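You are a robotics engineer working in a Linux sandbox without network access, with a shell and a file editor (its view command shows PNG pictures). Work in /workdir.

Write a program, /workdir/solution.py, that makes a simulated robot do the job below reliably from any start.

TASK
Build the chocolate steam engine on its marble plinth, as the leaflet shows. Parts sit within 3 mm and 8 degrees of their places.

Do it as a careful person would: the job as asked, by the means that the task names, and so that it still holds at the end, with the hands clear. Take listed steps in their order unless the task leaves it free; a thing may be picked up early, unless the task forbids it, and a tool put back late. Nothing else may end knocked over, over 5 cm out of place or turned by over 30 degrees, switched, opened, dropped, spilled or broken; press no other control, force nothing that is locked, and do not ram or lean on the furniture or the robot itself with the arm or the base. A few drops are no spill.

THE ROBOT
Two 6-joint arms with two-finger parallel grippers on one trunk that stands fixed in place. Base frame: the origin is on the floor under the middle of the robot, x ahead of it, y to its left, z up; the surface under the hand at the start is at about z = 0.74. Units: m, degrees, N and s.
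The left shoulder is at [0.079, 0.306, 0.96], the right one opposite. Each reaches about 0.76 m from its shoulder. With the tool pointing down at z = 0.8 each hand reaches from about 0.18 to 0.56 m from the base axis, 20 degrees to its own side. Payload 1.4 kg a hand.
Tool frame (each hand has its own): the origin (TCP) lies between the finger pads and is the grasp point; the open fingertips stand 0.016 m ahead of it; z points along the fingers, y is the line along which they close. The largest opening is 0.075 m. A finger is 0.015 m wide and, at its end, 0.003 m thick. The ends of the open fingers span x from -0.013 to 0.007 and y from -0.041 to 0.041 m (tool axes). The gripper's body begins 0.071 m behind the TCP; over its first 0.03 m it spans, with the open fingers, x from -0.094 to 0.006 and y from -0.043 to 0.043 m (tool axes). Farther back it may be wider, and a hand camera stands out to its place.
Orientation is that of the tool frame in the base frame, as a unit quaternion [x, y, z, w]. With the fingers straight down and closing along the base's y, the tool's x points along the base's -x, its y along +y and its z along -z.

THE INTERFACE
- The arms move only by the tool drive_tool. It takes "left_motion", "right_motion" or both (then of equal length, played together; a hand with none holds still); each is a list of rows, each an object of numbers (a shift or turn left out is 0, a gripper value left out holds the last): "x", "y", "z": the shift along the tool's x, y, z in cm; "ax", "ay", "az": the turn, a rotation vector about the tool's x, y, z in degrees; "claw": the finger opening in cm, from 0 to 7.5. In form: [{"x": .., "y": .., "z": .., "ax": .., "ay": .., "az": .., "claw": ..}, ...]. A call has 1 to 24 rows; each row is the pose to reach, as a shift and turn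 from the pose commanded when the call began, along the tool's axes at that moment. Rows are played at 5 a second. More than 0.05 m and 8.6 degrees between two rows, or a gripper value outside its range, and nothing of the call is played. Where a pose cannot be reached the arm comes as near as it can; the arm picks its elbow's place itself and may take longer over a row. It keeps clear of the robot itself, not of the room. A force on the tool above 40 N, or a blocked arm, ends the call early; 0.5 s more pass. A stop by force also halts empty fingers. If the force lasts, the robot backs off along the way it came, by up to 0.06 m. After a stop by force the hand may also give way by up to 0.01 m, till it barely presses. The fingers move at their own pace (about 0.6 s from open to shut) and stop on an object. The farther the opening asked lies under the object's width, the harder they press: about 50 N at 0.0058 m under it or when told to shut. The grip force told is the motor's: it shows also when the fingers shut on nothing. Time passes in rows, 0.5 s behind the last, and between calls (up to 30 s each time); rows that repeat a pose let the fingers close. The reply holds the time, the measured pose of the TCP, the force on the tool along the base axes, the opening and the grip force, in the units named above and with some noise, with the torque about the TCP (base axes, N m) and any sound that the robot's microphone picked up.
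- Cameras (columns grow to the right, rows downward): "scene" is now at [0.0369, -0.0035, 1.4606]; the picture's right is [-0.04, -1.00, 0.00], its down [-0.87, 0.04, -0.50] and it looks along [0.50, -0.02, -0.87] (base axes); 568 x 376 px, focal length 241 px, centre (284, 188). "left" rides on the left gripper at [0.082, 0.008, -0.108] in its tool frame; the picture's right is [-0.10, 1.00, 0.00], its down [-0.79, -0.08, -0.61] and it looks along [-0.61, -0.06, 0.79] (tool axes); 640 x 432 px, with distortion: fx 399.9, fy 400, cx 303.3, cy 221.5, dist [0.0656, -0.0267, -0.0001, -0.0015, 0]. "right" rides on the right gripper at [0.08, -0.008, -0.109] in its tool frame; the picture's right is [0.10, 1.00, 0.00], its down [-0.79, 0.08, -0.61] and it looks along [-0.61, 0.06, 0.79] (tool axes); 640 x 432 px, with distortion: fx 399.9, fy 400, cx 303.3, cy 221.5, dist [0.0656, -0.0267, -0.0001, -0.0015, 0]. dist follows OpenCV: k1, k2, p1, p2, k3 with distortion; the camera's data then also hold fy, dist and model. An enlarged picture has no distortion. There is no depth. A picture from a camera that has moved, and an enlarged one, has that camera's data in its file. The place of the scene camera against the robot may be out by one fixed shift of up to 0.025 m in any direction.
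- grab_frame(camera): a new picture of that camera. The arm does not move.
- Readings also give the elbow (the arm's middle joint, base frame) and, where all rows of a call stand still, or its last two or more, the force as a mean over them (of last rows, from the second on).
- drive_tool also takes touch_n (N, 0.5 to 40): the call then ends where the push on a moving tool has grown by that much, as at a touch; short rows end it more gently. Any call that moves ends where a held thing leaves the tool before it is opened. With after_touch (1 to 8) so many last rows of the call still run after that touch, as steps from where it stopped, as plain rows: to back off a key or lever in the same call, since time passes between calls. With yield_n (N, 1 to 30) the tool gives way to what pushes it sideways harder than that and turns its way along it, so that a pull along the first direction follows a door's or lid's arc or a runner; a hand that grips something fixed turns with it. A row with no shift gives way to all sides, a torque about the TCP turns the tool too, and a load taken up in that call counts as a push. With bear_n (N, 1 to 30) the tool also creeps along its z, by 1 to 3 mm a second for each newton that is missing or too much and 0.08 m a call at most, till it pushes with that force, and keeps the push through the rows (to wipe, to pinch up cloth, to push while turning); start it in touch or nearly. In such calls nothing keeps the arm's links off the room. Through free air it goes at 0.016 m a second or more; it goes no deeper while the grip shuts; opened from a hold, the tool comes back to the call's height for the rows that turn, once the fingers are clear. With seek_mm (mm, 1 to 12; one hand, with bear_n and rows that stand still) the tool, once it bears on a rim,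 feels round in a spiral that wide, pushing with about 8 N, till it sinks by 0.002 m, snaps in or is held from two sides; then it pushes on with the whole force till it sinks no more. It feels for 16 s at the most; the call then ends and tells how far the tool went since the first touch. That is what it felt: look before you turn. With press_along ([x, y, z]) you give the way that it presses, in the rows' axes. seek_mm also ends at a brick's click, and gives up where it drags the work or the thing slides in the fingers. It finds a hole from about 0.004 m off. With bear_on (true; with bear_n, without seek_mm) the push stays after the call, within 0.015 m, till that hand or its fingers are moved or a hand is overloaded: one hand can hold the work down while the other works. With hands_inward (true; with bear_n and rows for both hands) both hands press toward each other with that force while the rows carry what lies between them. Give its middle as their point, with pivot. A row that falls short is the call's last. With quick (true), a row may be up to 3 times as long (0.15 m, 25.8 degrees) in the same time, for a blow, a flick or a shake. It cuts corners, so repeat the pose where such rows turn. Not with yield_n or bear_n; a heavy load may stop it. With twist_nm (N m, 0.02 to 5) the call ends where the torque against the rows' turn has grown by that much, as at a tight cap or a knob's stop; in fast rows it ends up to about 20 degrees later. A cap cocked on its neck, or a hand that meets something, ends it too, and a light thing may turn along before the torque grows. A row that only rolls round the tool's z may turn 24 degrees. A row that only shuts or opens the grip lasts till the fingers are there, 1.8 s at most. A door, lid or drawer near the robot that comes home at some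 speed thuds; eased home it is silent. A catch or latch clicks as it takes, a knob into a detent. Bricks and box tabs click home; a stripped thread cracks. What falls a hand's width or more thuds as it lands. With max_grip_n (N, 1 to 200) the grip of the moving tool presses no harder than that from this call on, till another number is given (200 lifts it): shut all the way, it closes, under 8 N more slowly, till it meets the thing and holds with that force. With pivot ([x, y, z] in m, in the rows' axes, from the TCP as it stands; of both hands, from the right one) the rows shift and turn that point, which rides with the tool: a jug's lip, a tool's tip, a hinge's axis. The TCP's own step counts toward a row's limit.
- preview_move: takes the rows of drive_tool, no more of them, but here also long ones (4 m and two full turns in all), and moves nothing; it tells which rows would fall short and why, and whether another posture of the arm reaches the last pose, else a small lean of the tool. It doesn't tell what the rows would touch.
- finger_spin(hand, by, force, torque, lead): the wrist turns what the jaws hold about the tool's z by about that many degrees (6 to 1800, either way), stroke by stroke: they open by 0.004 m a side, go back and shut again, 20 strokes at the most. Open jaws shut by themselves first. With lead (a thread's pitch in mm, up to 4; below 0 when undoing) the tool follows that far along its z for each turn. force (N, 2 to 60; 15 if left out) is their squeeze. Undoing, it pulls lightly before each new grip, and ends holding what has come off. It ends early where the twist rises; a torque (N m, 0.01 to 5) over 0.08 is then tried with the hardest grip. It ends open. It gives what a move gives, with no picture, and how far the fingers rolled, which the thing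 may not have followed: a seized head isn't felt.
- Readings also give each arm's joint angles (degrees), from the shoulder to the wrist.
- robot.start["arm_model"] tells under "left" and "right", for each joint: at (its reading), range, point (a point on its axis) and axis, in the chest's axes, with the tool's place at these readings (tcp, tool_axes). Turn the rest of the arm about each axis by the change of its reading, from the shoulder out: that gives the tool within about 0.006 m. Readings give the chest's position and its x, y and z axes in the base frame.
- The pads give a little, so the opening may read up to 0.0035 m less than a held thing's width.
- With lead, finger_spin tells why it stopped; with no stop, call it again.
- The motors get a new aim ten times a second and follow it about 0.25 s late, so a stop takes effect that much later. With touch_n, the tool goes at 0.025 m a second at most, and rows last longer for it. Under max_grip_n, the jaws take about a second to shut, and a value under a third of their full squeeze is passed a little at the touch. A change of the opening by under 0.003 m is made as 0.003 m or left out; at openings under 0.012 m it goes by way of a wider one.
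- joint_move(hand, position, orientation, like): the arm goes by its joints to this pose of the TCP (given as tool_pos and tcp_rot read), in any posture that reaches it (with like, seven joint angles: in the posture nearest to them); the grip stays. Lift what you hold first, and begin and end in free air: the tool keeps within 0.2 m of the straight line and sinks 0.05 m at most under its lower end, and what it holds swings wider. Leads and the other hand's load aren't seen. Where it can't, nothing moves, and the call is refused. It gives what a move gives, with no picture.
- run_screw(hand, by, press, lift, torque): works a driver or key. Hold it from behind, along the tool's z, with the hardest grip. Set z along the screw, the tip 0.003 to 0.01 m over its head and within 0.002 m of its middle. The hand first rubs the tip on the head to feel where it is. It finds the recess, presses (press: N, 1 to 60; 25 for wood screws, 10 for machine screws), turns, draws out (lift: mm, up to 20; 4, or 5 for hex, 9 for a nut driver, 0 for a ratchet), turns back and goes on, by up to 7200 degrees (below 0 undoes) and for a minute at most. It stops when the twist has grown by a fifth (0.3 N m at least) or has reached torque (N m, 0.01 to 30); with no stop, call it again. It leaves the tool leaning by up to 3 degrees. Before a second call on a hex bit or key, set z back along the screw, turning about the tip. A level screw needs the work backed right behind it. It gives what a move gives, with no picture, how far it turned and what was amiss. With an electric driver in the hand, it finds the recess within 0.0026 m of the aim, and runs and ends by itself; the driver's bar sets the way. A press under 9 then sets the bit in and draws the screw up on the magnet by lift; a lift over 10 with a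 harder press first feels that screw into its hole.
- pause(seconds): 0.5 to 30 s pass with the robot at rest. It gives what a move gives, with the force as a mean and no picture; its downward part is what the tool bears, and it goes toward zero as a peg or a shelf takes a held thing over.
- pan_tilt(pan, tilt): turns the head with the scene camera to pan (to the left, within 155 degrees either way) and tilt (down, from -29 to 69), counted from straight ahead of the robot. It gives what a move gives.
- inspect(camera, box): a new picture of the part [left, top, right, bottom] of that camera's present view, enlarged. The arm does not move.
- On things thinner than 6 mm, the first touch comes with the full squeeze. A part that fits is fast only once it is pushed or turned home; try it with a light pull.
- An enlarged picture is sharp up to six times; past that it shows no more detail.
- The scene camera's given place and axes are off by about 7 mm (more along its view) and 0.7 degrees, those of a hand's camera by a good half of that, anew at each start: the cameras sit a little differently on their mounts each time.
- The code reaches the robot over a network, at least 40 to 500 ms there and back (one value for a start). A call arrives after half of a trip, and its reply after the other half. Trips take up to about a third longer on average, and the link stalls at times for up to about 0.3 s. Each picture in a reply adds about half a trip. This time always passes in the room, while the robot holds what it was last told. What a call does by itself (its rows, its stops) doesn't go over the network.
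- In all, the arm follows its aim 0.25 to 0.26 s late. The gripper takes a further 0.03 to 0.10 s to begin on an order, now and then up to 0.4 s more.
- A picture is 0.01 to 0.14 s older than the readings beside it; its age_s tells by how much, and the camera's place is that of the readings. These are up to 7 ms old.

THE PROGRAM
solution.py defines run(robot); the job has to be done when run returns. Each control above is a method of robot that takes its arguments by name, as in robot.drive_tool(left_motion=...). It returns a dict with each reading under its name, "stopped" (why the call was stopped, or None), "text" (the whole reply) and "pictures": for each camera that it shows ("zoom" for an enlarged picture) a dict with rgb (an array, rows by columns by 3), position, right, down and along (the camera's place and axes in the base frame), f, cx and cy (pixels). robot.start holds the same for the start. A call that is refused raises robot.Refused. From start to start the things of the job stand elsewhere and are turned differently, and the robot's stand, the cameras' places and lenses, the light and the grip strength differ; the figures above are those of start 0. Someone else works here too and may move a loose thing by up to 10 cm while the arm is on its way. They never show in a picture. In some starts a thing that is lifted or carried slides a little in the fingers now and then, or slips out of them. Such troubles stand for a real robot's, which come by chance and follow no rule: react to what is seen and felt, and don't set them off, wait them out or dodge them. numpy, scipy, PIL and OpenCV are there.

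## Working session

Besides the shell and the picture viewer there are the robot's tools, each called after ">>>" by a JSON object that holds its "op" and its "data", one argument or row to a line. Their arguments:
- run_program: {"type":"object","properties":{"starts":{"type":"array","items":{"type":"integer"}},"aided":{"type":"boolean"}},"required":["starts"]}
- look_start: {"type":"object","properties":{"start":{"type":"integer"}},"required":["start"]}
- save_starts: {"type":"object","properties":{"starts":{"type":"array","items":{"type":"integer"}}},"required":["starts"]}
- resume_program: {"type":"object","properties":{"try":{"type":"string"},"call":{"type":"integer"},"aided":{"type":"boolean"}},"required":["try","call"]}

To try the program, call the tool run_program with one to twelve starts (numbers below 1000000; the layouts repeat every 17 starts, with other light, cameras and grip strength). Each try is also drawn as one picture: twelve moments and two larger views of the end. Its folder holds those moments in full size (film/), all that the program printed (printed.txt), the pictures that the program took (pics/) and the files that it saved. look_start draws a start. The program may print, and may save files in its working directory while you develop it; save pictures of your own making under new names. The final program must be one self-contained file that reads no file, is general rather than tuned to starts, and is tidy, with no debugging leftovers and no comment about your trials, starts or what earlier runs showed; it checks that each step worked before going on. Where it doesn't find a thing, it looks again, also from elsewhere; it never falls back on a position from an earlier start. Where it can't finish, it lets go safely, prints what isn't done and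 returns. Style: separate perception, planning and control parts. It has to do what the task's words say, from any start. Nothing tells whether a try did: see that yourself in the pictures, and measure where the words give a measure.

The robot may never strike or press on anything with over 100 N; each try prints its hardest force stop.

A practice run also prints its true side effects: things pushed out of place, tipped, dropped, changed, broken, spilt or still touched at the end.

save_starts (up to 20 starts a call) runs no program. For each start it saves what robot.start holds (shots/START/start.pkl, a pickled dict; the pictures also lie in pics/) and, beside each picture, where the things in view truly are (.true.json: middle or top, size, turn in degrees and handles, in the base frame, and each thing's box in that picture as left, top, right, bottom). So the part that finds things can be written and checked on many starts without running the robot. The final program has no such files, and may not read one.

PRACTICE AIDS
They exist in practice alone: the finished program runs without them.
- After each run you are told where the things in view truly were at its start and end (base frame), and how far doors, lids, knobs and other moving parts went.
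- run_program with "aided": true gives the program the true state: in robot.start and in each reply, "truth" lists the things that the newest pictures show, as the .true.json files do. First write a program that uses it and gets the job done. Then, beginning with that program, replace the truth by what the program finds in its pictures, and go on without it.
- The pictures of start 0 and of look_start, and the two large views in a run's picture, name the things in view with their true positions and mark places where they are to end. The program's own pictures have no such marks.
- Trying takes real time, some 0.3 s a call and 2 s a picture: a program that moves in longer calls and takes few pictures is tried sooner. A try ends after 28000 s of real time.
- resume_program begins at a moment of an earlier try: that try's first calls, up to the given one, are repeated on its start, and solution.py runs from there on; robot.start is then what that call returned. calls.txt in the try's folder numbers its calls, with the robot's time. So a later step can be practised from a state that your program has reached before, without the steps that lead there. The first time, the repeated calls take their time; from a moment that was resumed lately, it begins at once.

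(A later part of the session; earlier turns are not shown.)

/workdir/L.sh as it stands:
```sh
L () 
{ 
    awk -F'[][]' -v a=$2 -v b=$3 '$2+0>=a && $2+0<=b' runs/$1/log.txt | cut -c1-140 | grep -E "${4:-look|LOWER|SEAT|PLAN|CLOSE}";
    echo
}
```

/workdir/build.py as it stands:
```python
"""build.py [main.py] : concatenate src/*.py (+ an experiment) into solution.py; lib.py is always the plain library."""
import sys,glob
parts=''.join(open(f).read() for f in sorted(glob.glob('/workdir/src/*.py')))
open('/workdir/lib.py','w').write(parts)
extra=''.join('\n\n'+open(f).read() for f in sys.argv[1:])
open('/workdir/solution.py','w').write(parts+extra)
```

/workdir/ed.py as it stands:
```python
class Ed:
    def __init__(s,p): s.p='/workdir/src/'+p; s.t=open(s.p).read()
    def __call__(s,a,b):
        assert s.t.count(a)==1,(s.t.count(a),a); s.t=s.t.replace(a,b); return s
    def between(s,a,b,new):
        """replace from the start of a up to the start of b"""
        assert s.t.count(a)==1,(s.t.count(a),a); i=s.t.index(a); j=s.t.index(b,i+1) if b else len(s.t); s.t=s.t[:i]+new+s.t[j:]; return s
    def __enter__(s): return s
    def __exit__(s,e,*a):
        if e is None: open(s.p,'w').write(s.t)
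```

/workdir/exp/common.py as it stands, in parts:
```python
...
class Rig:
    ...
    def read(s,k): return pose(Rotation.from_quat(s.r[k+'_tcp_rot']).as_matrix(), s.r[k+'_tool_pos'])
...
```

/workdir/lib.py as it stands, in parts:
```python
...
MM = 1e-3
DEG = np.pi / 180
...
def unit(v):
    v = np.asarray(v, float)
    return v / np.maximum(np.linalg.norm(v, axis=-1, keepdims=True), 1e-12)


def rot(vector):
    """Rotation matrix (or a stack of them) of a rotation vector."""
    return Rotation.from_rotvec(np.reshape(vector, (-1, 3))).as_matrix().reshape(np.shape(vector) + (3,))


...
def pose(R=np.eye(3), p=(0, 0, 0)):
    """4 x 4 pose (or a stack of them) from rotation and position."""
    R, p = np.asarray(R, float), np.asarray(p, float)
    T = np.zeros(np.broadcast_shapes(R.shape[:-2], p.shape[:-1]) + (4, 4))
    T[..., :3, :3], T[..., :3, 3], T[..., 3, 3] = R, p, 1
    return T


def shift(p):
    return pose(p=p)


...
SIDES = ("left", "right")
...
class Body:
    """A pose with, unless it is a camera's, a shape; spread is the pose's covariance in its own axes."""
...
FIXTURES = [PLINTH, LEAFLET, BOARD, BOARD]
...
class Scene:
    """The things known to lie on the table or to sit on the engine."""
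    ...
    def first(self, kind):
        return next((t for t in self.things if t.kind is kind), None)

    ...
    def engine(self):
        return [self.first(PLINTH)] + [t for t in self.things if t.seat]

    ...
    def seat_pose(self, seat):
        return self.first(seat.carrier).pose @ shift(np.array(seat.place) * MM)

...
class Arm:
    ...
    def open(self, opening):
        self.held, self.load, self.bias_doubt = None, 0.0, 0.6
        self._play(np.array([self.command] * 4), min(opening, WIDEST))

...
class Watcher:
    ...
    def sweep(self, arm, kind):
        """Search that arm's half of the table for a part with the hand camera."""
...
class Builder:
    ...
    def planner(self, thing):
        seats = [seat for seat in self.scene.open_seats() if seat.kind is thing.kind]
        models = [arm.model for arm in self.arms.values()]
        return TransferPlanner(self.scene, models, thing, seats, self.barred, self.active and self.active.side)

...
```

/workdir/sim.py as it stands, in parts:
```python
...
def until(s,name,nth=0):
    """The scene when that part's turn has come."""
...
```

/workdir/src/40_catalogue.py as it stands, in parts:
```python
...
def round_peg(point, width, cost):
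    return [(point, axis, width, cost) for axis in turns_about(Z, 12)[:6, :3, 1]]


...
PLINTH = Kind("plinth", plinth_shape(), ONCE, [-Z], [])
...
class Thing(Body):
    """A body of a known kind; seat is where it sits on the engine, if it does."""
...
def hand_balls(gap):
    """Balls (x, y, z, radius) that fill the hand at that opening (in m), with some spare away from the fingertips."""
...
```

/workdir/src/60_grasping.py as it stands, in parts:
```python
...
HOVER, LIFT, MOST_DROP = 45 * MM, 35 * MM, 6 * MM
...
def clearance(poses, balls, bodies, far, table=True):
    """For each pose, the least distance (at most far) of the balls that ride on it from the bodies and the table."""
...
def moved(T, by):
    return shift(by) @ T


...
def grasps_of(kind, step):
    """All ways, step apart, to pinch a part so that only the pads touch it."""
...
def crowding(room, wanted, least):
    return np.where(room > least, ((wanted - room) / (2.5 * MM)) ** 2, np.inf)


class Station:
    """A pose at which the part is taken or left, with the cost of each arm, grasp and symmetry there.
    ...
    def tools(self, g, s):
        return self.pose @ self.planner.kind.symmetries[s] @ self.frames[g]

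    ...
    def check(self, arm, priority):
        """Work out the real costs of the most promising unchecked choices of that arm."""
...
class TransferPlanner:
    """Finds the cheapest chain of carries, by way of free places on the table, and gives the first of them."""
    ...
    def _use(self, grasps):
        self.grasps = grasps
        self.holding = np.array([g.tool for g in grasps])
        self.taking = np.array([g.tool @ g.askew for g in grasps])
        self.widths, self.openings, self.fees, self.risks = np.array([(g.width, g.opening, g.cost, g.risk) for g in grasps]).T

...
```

View /workdir/tmp/a.png

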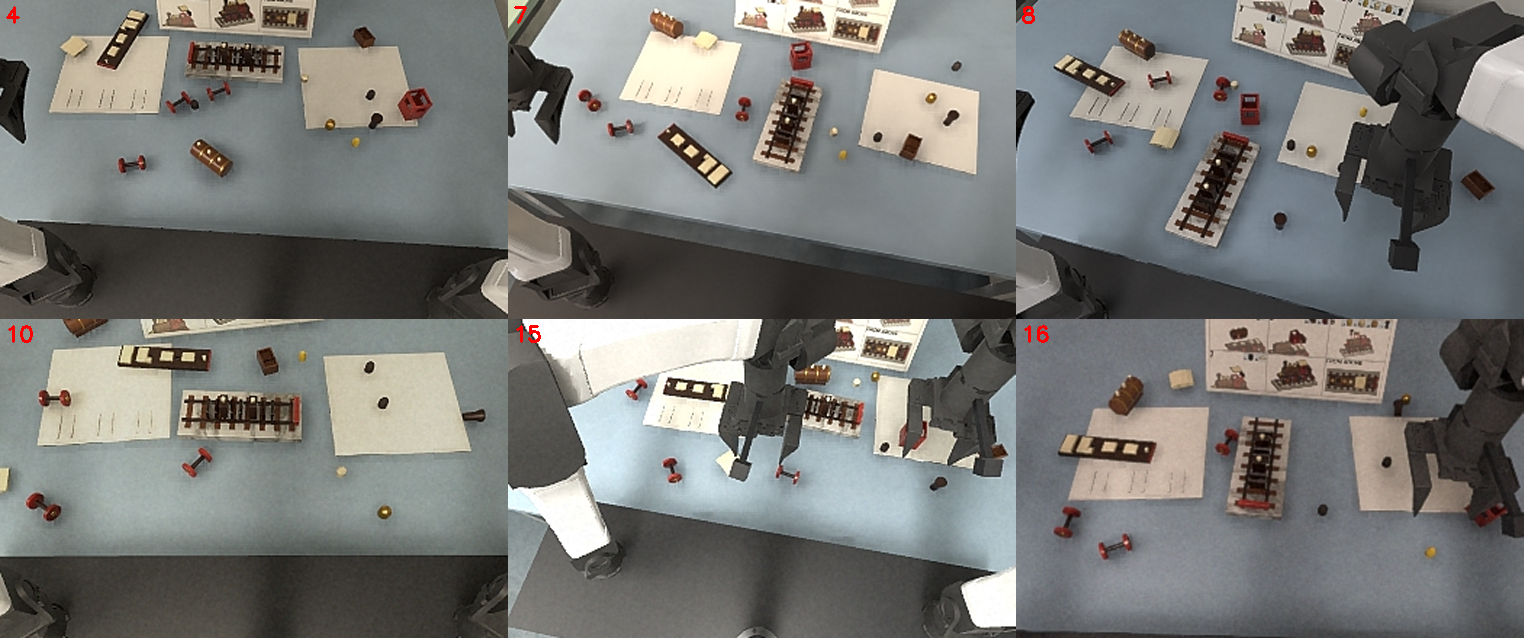

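```bash
cd /workdir && cat > tmp/e.py <<'E'
exec(open('/workdir/ed.py').read())
with Ed('60_grasping.py') as R:
    R.between('        openings = np.round(self.openings[g], 3)','    def choice','''        sizes = np.round(np.column_stack([planner.widths[g], self.openings[g]]), 3)
        for width, opening in np.unique(sizes[np.isfinite(cost)], axis=0):
            these, shut, apart = np.flatnonzero((sizes == (width, opening)).all(1)), hand_balls(width), hand_balls(opening)
            for poses, balls, bodies, wanted, least in (
                    (sweep[:1], apart, planner.boards, 3 * MM, self.least_height),
                    (sweep[[0, 4, 5]], shut, planner.obstacles, 5 * MM, planner.least_room),
                    (sweep[:4], apart, [Body(self.pose, planner.kind.shape)], 1.5 * MM, -0.6 * MM),
                    (sweep[:4], apart, planner.obstacles, 3 * MM, -2.5 * MM if self.seat else 0)):
                these = these[np.isfinite(cost[these])]
                if len(these):
                    room = clearance(poses[:, these], balls, bodies, wanted, bodies is planner.boards).min(0)
                    cost[these] += crowding(room, wanted, least)
        return cost

''')
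    R('self.least_height = 0.3 * MM if source or seat else -MOST_DROP','self.least_height = -0.5 * MM if source or seat else -MOST_DROP')
    R('self.least_room = -0.7 * MM if in_hand else 0.3 * MM','self.least_room = -1.5 * MM if in_hand else -0.3 * MM')
    R('failures, 0.3 * MM','failures, -0.3 * MM')
with Ed('40_catalogue.py') as R:
    R('[((-6.8, 0, 12.6), X, 27.2, 4), ((0, 0, 12.6), Y, 22.3, 4)]','[((-6.8, 0, z), X, 27.2, 3) for z in (12.6, 13.6)] + [((0, 0, 12.6), Y, 22.3, 4)]')
    R('round_peg((-2.3, 0, 52), 7.3, 5)','round_peg((-2.3, 0, 53), 7.3, 4)')
    R('(3, 6, 9), 3)','(3, 6, 9, 12, 15), 3)')
E
python3 tmp/e.py && python3 build.py && cat >> sim.py <<'E'
def seat_cost(sc,models,seat,step=10,tilt_max=None):
    t=Thing(shift([0,0,-1]),seat.kind.shape,kind=seat.kind); sc2=Scene(); sc2.things=[x for x in sc.things if x.seat or x.kind in FIXTURES]
    P=TransferPlanner(sc2,models,t,[seat]); P._use(grasps_of(t.kind,step*DEG)); best=np.inf,None
    for h in (0,*seat.slides):
        st=Station(P,moved(sc.seat_pose(seat),h*MM*Z),(h/5)**2,seat)
        for arm in (0,1):
            for _ in range(30):
                c=st.cost[arm]+P.fees[:,None]+st.fee; i=np.unravel_index(c.argmin(),c.shape)
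                if c[i]>=best[0]: break
                if st.checked[arm][i]: best=c[i],f'{SIDES[arm][0]}h{h}t{np.arccos(-st.tools(*i)[2,2])/DEG:.0f}'; break
                st.check(arm,P.fees)
    return f'{best[0]:.0f}{best[1] or ""}'
E
cat > tmp/t.py <<'E'
from sim import *
import sys
for s in S:
  for d,a in ((0,0),(40,0),(40,22),(40,-22)):
    o=[]
    for name,nth in (('whee',1),('foot',0),('boil',0),('lamp',0),('sand',0),('truf',0),('truf',1)):
        sc,models,t,seat=until(s,name,nth); c=sc.first(PLINTH).pose[:3,3]; v=unit((np.array([.45,0,0])-c)*(1,1,0))
        for x in sc.engine(): x.pose=shift(c+v*d*MM)@pose(rot(a*DEG*Z))@shift(-c)@x.pose
        o.append(name+':'+seat_cost(sc,models,seat))
    print(s,d,a,*o,flush=True)
E
python3 -c "S=(4,7);exec(open('tmp/t.py').read())" > tmp/o1 2>&1 & python3 -c "S=(8,16);exec(open('tmp/t.py').read())" > tmp/o2 2>&1; wait; cat tmp/o1 tmp/o2
```

```text
4 0 0 whee:13lh0t56 foot:6lh0t40 boil:3lh0t31 lamp:5rh0t50 sand:2lh0t40 truf:3lh3t40 truf:3lh3t40
4 40 0 whee:7lh0t60 foot:5lh0t30 boil:1lh0t25 lamp:4rh0t50 sand:2lh0t40 truf:2lh3t30 truf:3lh3t40
4 40 22 whee:1lh0t35 foot:2lh0t40 boil:1lh0t33 lamp:7rh0t60 sand:2lh0t40 truf:2lh3t20 truf:3lh3t40
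4 40 -22 whee:4rh0t55 foot:4rh0t50 boil:2rh0t42 lamp:2rh0t40 sand:2lh0t30 truf:4lh3t40 truf:3lh3t40
7 0 0 whee:0lh0t15 foot:1lh0t20 boil:0lh0t20 lamp:1rh0t20 sand:1lh0t20 truf:9rh3t60 truf:18lh15t40
7 40 0 whee:0lh0t10 foot:1lh0t20 boil:0lh0t10 lamp:1rh0t10 sand:1lh0t20 truf:7rh3t50 truf:6lh9t30
7 40 22 whee:0lh0t10 foot:1rh0t20 boil:0lh0t10 lamp:1lh0t10 sand:1lh0t20 truf:3lh3t40 truf:2lh3t30
7 40 -22 whee:0lh0t10 foot:1lh0t20 boil:0lh0t10 lamp:1rh0t10 sand:1lh0t20 truf:2rh3t30 truf:4rh3t40
8 0 0 whee:0lh0t0 foot:1lh0t0 boil:0lh0t0 lamp:5lh0t20 sand:1lh0t0 truf:1lh3t0 truf:1lh3t0
8 40 0 whee:0lh0t0 foot:1lh0t0 boil:0lh0t0 lamp:4lh0t20 sand:1lh0t0 truf:1lh3t0 truf:1lh3t0
8 40 22 whee:0lh0t0 foot:1lh0t0 boil:0lh0t0 lamp:1lh0t0 sand:1lh0t0 truf:1lh3t0 truf:1lh3t0
8 40 -22 whee:0lh0t0 foot:1lh0t0 boil:0lh0t0 lamp:2lh0t40 sand:1lh0t0 truf:1lh3t0 truf:1lh3t0
16 0 0 whee:1lh0t25 foot:1lh0t20 boil:1lh0t30 lamp:inf sand:1lh0t30 truf:1lh3t0 truf:1lh3t10
16 40 0 whee:0lh0t15 foot:1lh0t20 boil:1lh0t30 lamp:inf sand:1lh0t20 truf:1lh3t0 truf:1lh3t0
16 40 22 whee:0rh0t20 foot:1rh0t20 boil:1rh0t30 lamp:6lh0t40 sand:1lh0t20 truf:1lh3t0 truf:3rh3t30
16 40 -22 whee:0lh0t15 foot:1lh0t20 boil:1lh0t30 lamp:8rh4t60 sand:1lh0t20 truf:1lh3t10 truf:1lh3t10
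```

```bash
cd /workdir && . ./L.sh; L 017_start28 362 392 . | cut -c1-140; L 017_start26 598 618 . | cut -c1-140; cat runs/01[67]_*/log.txt | grep "line miss" | awk -F'[][]' '{split($4,a," "); d=sqrt(a[1]^2+a[2]^2+a[3]^2); h[int(d)]++} END{for(i=0;i<25;i++) if(h[i]) printf "%d:%d ",i,h[i]}'
```

```text
[ 362] line miss [-0.4 1.1 -0.9] 0.5 F=[-0. -1. 1.]
[ 365] settle False n=3 to [1.3 0.7 2.3] 0.3
[ 368] look68 d=0.4mm 0.1deg sup 0.77  
[ 369] settle True n=1 to [0.4 0.1 1.4] 0.2
[ 371] CLOSE gap 47.8 F 13.9 moved [-1.5 -1.1 -3.]
[ 372] line miss [1.1 0.8 1.3] 0.1 F=[1. -0. -2.]
[ 375] look69 d=0.3mm 0.1deg sup 0.81 truf:0.18/60 held 0.93/218 [0. -0. -0. -0.2 0.1 -0.2]
[ 375] PLAN cab in hand -> r cost 0.1 w49 seat6 (385,101,841) 15v yaw-122 0s
[ 376] travel r q=[53 59 31 72 3 -9] miss [-0. -4. 1.] 0.5
[ 379] look70 d=4.3mm 0.2deg sup 0.93  held 0.96/214 [0.1 0. 0.1 0.1 -0.2 0.1]
[ 380] line miss [-2.3 -3.7 -32.5] 3.1 F=[3. 2. 8.]
[ 382] TROUBLE the right arm doesn't get where it should
[ 383] line miss [2. 3.3 10.] 1.7 F=[-1. -1. -1.]
[ 383] PLAN cab in hand -> r cost 0.1 w49 seat6 (385,101,841) 15v yaw-122 0s
[ 384] travel r q=[53 59 32 70 3 -8] miss [0.9 1.6 7.5] 1.3
[ 387] look71 d=1.4mm 0.1deg sup 0.92  held 0.98/206 [-0.1 0. -0.2 0.3 -1.4 0.1]
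[ 388] line miss [-0. 0.9 5.8] 0.8 F=[1. 3. -1.]
[ 391] settle False n=3 to [-0.4 1.4 3.1] 0.7

[ 599] look113 d=0.9mm 0.1deg sup 0.81  
[ 600] settle True n=1 to [-0.3 -1.2 0.6] 0.4
[ 602] CLOSE gap 17.3 F 5.4 moved [0.7 -2.5 -3.4]
[ 606] look114 d=0.6mm 0.1deg sup 0.86  
[ 607] settle True n=1 to [0.3 -0.7 0.8] 0.1
[ 609] CLOSE gap 17.4 F 5.2 moved [-0.4 -3.5 -3.5]
[ 613] look115 d=0.0mm 0.0deg sup 0.00 NO FIT 
[ 614] settle True n=1 to [0.5 -0.2 0.3] 0.2
[ 616] CLOSE gap 0.0 F 40.8 moved [0.2 1.6 1.7]
[ 617] TROUBLE the fingers have not closed squarely on the sand dome
[ 618] line miss [0.2 0.2 0.3] 0.3 F=[1. -1. -1.]

0:445 1:661 2:194 3:73 4:23 5:19 6:6 7:2 8:1 9:5 10:3 11:6 12:4 14:2 15:3 18:1 19:1 22:2 
```

```bash
cd /workdir && wc -l src/*.py && cat src/80_task.py
```

```text
    86 src/10_geometry.py
    64 src/20_kinematics.py
   164 src/30_solids.py
   272 src/40_catalogue.py
   178 src/50_pictures.py
   182 src/52_fitting.py
   155 src/54_finding.py
   295 src/56_scene.py
   355 src/60_grasping.py
    74 src/62_paths.py
   228 src/70_control.py
   404 src/80_task.py
  2457 total


# ======================================================================================
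# The job: watching
# ======================================================================================

class Watcher:
    """Keeps the scene, and the arms' models, true to what the cameras see."""

    def __init__(self, scene, head, arms):
        self.scene, self.head, self.arms = scene, head, arms

    def look(self, arm, focus, doubtful=None):
        """Locate the arm, and what it holds, from a picture; gives the view and, if it holds good, the fit."""
        view = arm.view(focus)
        fit = locate_camera(view, self.scene.things, doubtful)
        good = fit and fit.overall_support(fit.edges)[0] > 0.5
        if good:
            arm.model.learn(view.camera, fit.spread(view.camera))
        if fit:
            fit.undo([t for t in fit.edges if fit.support(t)[0] < 0.5 or t.kind in FIXTURES] if good else fit.slots)
        self.scene.reseat()
        if arm.held:
            locate_held(view, arm.held, arm.model.mount, self.scene.things)
        return view, fit if good else None

    def look_at_engine(self, arm, focus):
        """Look, and make sure that the engine stands where it did."""
        view, fit = self.look(arm, focus)
        share, count = (fit or Fit(view, self.scene.things, self.scene.engine(), [], reaches=[1.2 * MM])).overall_support(
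            self.scene.engine())
        if share < 0.35 and count > 2 * FEW_EDGES:
            raise SceneChanged("the engine is not where it was")
        return view

    def look_round(self, arm, thing):
        """Views of a part whose pose is in doubt: from where the hand is, and then from other sides."""
        yield self.look(arm, thing.centre, thing)[0]
        things = self.scene.things
        for goal in viewpoints(arm.model, thing.centre, 0.23, things + [TRUNK], 3, 45 * MM, self.scene.without(thing)):
            arm.travel(goal, things, margin=30 * MM)
            yield self.look(arm, thing.centre, thing)[0]

    def identify(self, arm, thing):
        """Look at a loose part with an open mind, till it is plain how it lies; it may also have been moved."""
        others, earlier, seen = self.scene.without(thing), [], False
        for view in self.look_round(arm, thing):
            finder = Finder(view, thing.kind, others)
            merits = finder.candidates([view.project(thing.centre)], rival=thing, most=10) or finder.candidates()
            for guess in merits:
                merits[guess] *= np.prod([borne_out(old, guess, others) for old in earlier])
            earlier.append(view)
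            if merits:
                best, seen = max(merits, key=merits.get), True
                thing.pose = thing.kind.nearest_twin(best.pose, thing.pose)
                thing.spread = resting_spread(thing, 2 * MM, 3 * DEG, tilt=2 * DEG)
                plain = all(alike(guess, best) or merit < 0.8 * merits[best] for guess, merit in merits.items())
                if plain and borne_out(view, best, others) > 0.55:
                    return
            elif not seen and len(earlier) > 1:
                break
        if not seen:
            self.scene.things.remove(thing)
            raise SceneChanged(f"the {thing.kind.name} is not where it was")

    def check_seat(self, arm, thing, seat):
        """Count a part as seated unless the pictures show otherwise; then it is loose again or, if it is gone, missing."""
        verdicts, seen = [], False
        for view in self.look_round(arm, thing):
            verdict, T = judge_seating(view, thing, self.scene.seat_pose(seat), self.scene.without(thing))
            verdicts.append(verdict)
            if T is not None:
                thing.pose, seen = T, True
            if verdicts.count(True) > verdicts.count(False) or verdicts.count(False) > verdicts.count(True) + 1:
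                break
        if verdicts.count(True) >= verdicts.count(False):
            thing.seat, thing.spread = seat, SEATED_SPREAD
            return self.scene.reseat()
        thing.seat, thing.spread = None, level_spread(thing.pose, 2 * MM, 2 * MM, 3 * DEG, 3 * DEG)
        if not seen:
            self.scene.things.remove(thing)
        raise Trouble(f"the {thing.kind.name} doesn't sit in its place")

    def inspect_engine(self, arm):
        """Look the engine over from three sides, and more closely at each part that seems out of place."""
        target, parts = self.scene.first(PLINTH).centre + 50 * MM * Z, self.scene.engine()[1:]
        verdicts = {thing: [] for thing in parts if not self.scene.is_covered(thing)}
        for goal in viewpoints(arm.model, target, 0.28, self.scene.things + [TRUNK], 3, 50 * MM):
            arm.travel(goal, self.scene.things, margin=40 * MM)
            view = self.look_at_engine(arm, target)
            for thing, said in verdicts.items():
                said.append(judge_seating(view, thing, self.scene.seat_pose(thing.seat), self.scene.without(thing))[0])
        for thing, said in verdicts.items():
            if said.count(False) > said.count(True):
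                self.check_seat(arm, thing, thing.seat)

    def follow(self, arm, thing):
        """Refine where a part is that should not have moved; tells whether it is still there."""
        view, fit = self.look(arm, thing.centre)
        share, count = fit.support(thing) if fit and thing in fit.edges else (0, FEW_EDGES)
        if share < 0.5 and count >= FEW_EDGES:
            believed = thing.pose
            share, count = locate_body(view, thing, self.scene.things, [believed], 6 * MM)
            if share < 0.45 or count < FEW_EDGES:
                thing.pose = believed
        return share >= 0.45 or count < FEW_EDGES

    def survey(self):
        """Bring the scene up to date with the scene camera; the arms have to be parked."""
        view = self.head.view()
        if self.scene.first(PLINTH):
            distance = self.scene.relocate_engine(view)
            for arm in self.arms:
                arm.model.shake(min(distance / 2, 4 * MM))
            self.scene.forget_unseen(view)
        else:
            self.scene.things = []
            self.scene.search(view, FIXTURES, True, 15 * MM)
            if not self.scene.first(PLINTH):
                raise Trouble("the plinth is nowhere to be seen")
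            self.scene.level(view)
        self.scene.search(view, FIXTURES + self.not_in_hand(), True)

    def not_in_hand(self):
        return without_each(PARTS, [arm.held.kind for arm in self.arms if arm.held])

    def measure_hand(self, arm):
        """Find how the camera sits on the hand; tells whether it could."""
        if arm.gap < WIDEST - 2 * MM:
            arm.open(WIDEST)
        mount = measure_mount(arm.view(bare=True), arm.gap)
        if mount is not None:
            arm.model.mount, arm.model.mount_measured = mount, True
        return arm.model.mount_measured

    def calibrate(self, arm):
        """Learn the arm's errors by looking at the plinth from several sides."""
        target = self.scene.first(PLINTH).centre
        for goal in viewpoints(arm.model, target, 0.28, self.scene.things + [TRUNK], 3, 70 * MM):
            arm.travel(goal, self.scene.things, margin=60 * MM)
            if not arm.model.mount_measured:
                self.measure_hand(arm)
            self.look_at_engine(arm, target)

    def sweep(self, arm, kind):
        """Search that arm's half of the table for a part with the hand camera."""
        for x, y in itertools.product((0.35, 0.65), ARM_BASE[arm.side][1] + np.array([-0.2, 0, 0.2])):
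            target = np.array([x, y, TABLE_Z])
            for goal in viewpoints(arm.model, target, 0.3, self.scene.things + [TRUNK], 1, 70 * MM):
                arm.travel(goal, self.scene.things, margin=60 * MM)
                self.scene.search(self.look(arm, target)[0], [k for k in self.not_in_hand() if k is kind], True)
            if self.scene.loose(kind):
                return


# ======================================================================================
# The job: building
# ======================================================================================

GUARD_N, PRESS_N = 15, 2.5
MOST_TROUBLES = 16
NUDGES = np.array([(0, 0), (0, 0), (1.8, 0), (-1.8, 0), (0, 1.5), (0, -1.5)]) * MM


class Builder:
    """Builds the engine, part by part, checking each step and starting over on a part where one fails."""

    def __init__(self, robot):
        rig, self.scene = Rig(robot), Scene()
        self.arms = {side: Arm(rig, side) for side in SIDES}
        self.watcher = Watcher(self.scene, Head(rig), list(self.arms.values()))
        self.active, self.origin = None, None
        self.uncalibrated, self.barred, self.inspected = list(self.arms.values()), [], True

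    def use(self, side):
        """Park whichever arm is not that one."""
        for arm in self.arms.values():
            if arm.side != side and np.abs(arm.q - parked(arm.side)).max() > 10 * DEG:
                arm.travel(parked(arm.side), self.scene.things, margin=30 * MM)
        self.active = self.arms.get(side)
        return self.active

    def planner(self, thing):
        seats = [seat for seat in self.scene.open_seats() if seat.kind is thing.kind]
        models = [arm.model for arm in self.arms.values()]
        return TransferPlanner(self.scene, models, thing, seats, self.barred, self.active and self.active.side)

    # ---- taking a part

    def choose(self):
        """A loose part of the present step for which there is a way to its seat, and the first carry of that way."""
        kinds = list(dict.fromkeys(seat.kind for seat in self.scene.open_seats()))
        here = self.active.tool[:3, 3] if self.active else np.zeros(3)
        for kind in kinds:
            for thing in sorted(self.scene.loose(kind), key=lambda t: np.linalg.norm(t.centre - here)):
                if transfer := self.planner(thing).plan():
                    return thing, transfer
        for kind, side in itertools.product(kinds, SIDES):
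            if kind in self.scene.missing(PARTS):
                self.watcher.sweep(self.use(side), kind)
                if kind not in self.scene.missing(PARTS):
                    return self.choose()
        raise Trouble(f"there is no {kinds[0].name} that can be taken to its place")

    def hover_over(self, thing, transfer):
        """Bring a hand over the part, planning anew till what it sees bears the plan out; gives that plan."""
        for attempt in range(5):
            arm, tool = self.use(transfer.side), transfer.taking(thing)
            arm.travel(arm.model.joints(drawn_back(tool, HOVER))[0], self.scene.things, transfer.grasp.opening)
            if attempt == 0 or not self.watcher.follow(arm, thing):
                self.watcher.identify(arm, thing)
            distance, angle = pose_gap(arm.tool, drawn_back(transfer.taking(thing), HOVER))
            if pose_gap(tool, transfer.taking(thing))[1] > 20 * DEG or not self.planner(thing).allows(transfer):
                transfer = self.planner(thing).plan()
                if transfer is None:
                    break
            elif distance < 12 * MM and angle < 10 * DEG:
                return transfer
        raise Trouble(f"there is no way to take the {thing.kind.name} to its place")

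    def close_on(self, arm, thing, transfer):
        """Shut the fingers on the part, anew if the arm gives way as they do."""
        tool = transfer.taking(thing)
        for tries_left in (2, 1, 0):
            arm.settle(tool, 1.5 * MM, 1.5 * MM, turn=3 * DEG, tries=2)
            arm.close(thing.kind.grip_n)
            square = -4.5 * MM < arm.gap - transfer.grasp.width < 2.5 * MM
            if square and (np.abs(arm.miss(tool)[0] @ tool[:3, (0, 2)]).max() < 3 * MM or not tries_left):
                return
            arm.open(transfer.grasp.opening)
            if not square:
                self.barred.append((arm.side, tool))
                raise Trouble(f"the fingers have not closed squarely on the {thing.kind.name}")
            self.watcher.follow(arm, thing)
            tool = transfer.taking(thing)

    def take(self, thing, transfer):
        """Pick a loose part up."""
        transfer = self.hover_over(thing, transfer)
        arm = self.active
        for distance, leeway in ((0.6 * HOVER, 2 * MM), (0, 1 * MM)):
            goal = drawn_back(transfer.taking(thing), distance)
            arm.line(goal, touch_n=GUARD_N)
            arm.settle(goal, leeway, leeway)
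            if not self.watcher.follow(arm, thing):
                raise SceneChanged(f"the {thing.kind.name} has moved")
        self.close_on(arm, thing, transfer)
        self.scene.things.remove(thing)
        self.origin, grip = thing.pose, transfer.grip(thing, arm.tool)
        arm.hold(Held(grip, thing.shape, kind=thing.kind, anchor=grip))
        arm.line(moved(arm.tool, LIFT * Z))
        self.watcher.look(arm, apply(arm.tool, arm.held.centre))

    # ---- leaving a part

    def bring_over(self, arm, goal):
        tool = goal @ inv(arm.held.pose)
        arm.travel(clear_above(arm.model, tool, arm.balls(arm.gap), self.scene.things), self.scene.things)

    def aim(self, arm, goal, height):
        """Hold the part that far over its goal (a function, as it is refined), as nearly as the camera can tell."""
        for _ in range(4):
            tool = moved(goal(), height * Z) @ inv(arm.held.pose)
            if pose_gap(arm.tool, tool)[0] > 4 * MM:
                arm.line(tool, 6 * MM, touch_n=GUARD_N)
            arm.settle(tool, 0.7 * MM, 1.5 * MM, arm.held.pose[:3, 3])
            self.watcher.look_at_engine(arm, goal()[:3, 3])
            offset, angle = arm.held.kind.misfit(arm.tool @ arm.held.pose, goal())
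            if np.linalg.norm(offset[:2]) < 1.1 * MM and angle < 1.5 * DEG:
                return

    def sink(self, arm, goal, height):
        """Let the part down till it is that far over its goal, pressing gently if it sticks; tells whether it got there."""
        tool, foot = moved(goal, height * Z) @ inv(arm.held.pose), arm.held.pose[:3, 3]
        arm.line(tool, 3 * MM, free=False, touch_n=GUARD_N)
        if arm.miss(tool, foot)[0][2] < -2 * MM:
            arm.bear(-PRESS_N)
            arm.bear(arm.held.kind.weight_n)
        return arm.miss(tool, foot)[0][2] > -2.3 * MM

    def lower(self, arm, goal, entry):
        """Let the part down past its guides, which begin that far over its goal; tells whether they have caught it."""
        if entry < 7 * MM or self.sink(arm, goal(), entry - 4.5 * MM):
            self.sink(arm, goal(), -0.3 * MM)
        self.watcher.look_at_engine(arm, goal()[:3, 3])
        offset, angle = arm.held.kind.misfit(arm.tool @ arm.held.pose, goal())
        return np.linalg.norm(offset[:2]) < (2.5 if entry < 5 * MM else 4) * MM and offset[2] < np.clip(entry - 3 * MM, 2.5 * MM, 6 * MM) and angle < 10 * DEG

    def release(self, arm, T):
        """Let go of the part, which is to come to rest at that pose, and draw the hand back; gives the part."""
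        thing = Thing(T, arm.held.shape, level_spread(T, 1.5 * MM, 1.5 * MM, 3 * DEG, 3 * DEG), arm.held.kind)
        arm.bear(0)
        self.scene.things.append(thing)
        arm.open(arm.gap + SPARE_TO_LEAVE + 1 * MM)
        arm.line(drawn_back(arm.tool, HOVER))
        return thing

    def set_aside(self, arm, goal):
        """Put the part in the hand down on the table."""
        self.bring_over(arm, goal)
        for height in (20 * MM, 6 * MM):
            self.watcher.look(arm, goal[:3, 3])
            arm.line(moved(goal, height * Z) @ inv(arm.held.pose), 6 * MM, touch_n=GUARD_N)
        self.watcher.look(arm, goal[:3, 3])
        arm.line(moved(goal, -1.5 * MM * Z) @ inv(arm.held.pose), 3 * MM, free=False, touch_n=GUARD_N)
        self.watcher.identify(arm, self.release(arm, goal))

    def fit(self, arm, seat, goal_now):
        """Put the part in the hand into its seat, at that pose or sliding down from it."""
        relative, nudge = inv(self.scene.seat_pose(seat)) @ goal_now, np.zeros(3)
        entry = max(seat.entry * MM - relative[2, 3], 0)

        def goal():
            return moved(self.scene.seat_pose(seat) @ relative, nudge)

        self.bring_over(arm, goal())
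        self.watcher.look_at_engine(arm, goal()[:3, 3])
        sight = unit((goal()[:3, 3] - (arm.tool @ arm.model.mount)[:3, 3]) * (1, 1, 0))
        for along, across in NUDGES:
            nudge = along * sight + across * np.cross(Z, sight)
            self.aim(arm, goal, entry + 4 * MM)
            if self.lower(arm, goal, entry):
                return self.watcher.check_seat(arm, self.release(arm, moved(goal(), -relative[2, 3] * Z - nudge)), seat)
            height = (arm.tool @ arm.held.pose)[2, 3] - goal()[2, 3]
            arm.line(moved(arm.tool, max(entry + 4 * MM - height, 3 * MM) * Z), 5 * MM)
        self.barred.append((arm.side, goal() @ inv(arm.held.pose)))
        raise Trouble(f"the {seat.kind.name} doesn't go into its place")

    def carry(self, arm):
        """Take the part in the hand to its seat or, for another grasp, to a free place on the table."""
        grasp = Grasp(inv(arm.held.pose), arm.gap + 1 * MM, 0.0)
        transfer = self.planner(arm.held).plan((arm.side, grasp))
        if transfer is None:
            self.barred.append((arm.side, self.origin @ grasp.tool))
            self.set_aside(arm, self.origin)
            raise Trouble("the grasp was of no use")
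        if transfer.seat:
            self.fit(arm, transfer.seat, transfer.goal)
        else:
            self.set_aside(arm, transfer.goal)

    # ---- the whole job

    def near_engine(self):
        """Whether the working hand is close enough to the parts on the engine to have upset one."""
        seated = [t for t in self.scene.things if t.seat]
        return bool(self.active) and any(np.linalg.norm(t.centre - self.active.tool[:3, 3]) < 0.1 for t in seated)

    def advance(self):
        """Do the next thing that the job needs."""
        holding = self.active and self.active.held
        if self.uncalibrated:
            self.watcher.calibrate(self.use(self.uncalibrated[0].side))
            self.uncalibrated.pop(0)
        elif not self.inspected and not holding:
            self.watcher.inspect_engine(self.use("left" if self.scene.first(PLINTH).centre[1] > 0 else "right"))
            self.inspected = True
        else:
            if not holding:
                self.take(*self.choose())
            self.carry(self.active)
            self.inspected = self.inspected and bool(self.scene.open_seats())

    def recover(self, trouble):
        """Get the hand clear after some trouble, and look the table over."""
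        arm = self.active
        if arm and arm.tool[2, 3] < TABLE_Z + 0.2:
            arm.line(moved(arm.tool, 25 * MM * Z) if arm.held else drawn_back(arm.tool, 35 * MM))
        if isinstance(trouble, SceneChanged) or not (arm and arm.held):
            self.use(None)
            self.watcher.survey()
            self.active = arm

    def leave_off(self):
        """Set down what is still in a hand, and get both arms clear."""
        for _ in range(3):
            try:
                if self.active and self.active.held:
                    self.set_aside(self.active, self.origin)
                return self.use(None)
            except Trouble as trouble:
                print(f"Trouble: {trouble}.")

    def build(self):
        for arm in self.arms.values():
            self.watcher.measure_hand(arm)
        pending, troubles = SceneChanged(), 0
        while (self.scene.open_seats() or not self.inspected) and troubles < MOST_TROUBLES:
            try:
                if pending:
                    self.recover(pending)
                    pending = None
                self.advance()
            except Trouble as trouble:
                print(f"Trouble: {trouble}.")
                pending, troubles = trouble, troubles + 1
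                self.inspected = self.inspected and not self.near_engine()
        self.leave_off()
        lacking = [seat.kind.name for seat in SEATS if not self.scene.occupant(seat)]
        print(f"Not in place: {', '.join(lacking)}." if lacking else "The engine is built.")


def run(robot):
    Builder(robot).build()
```

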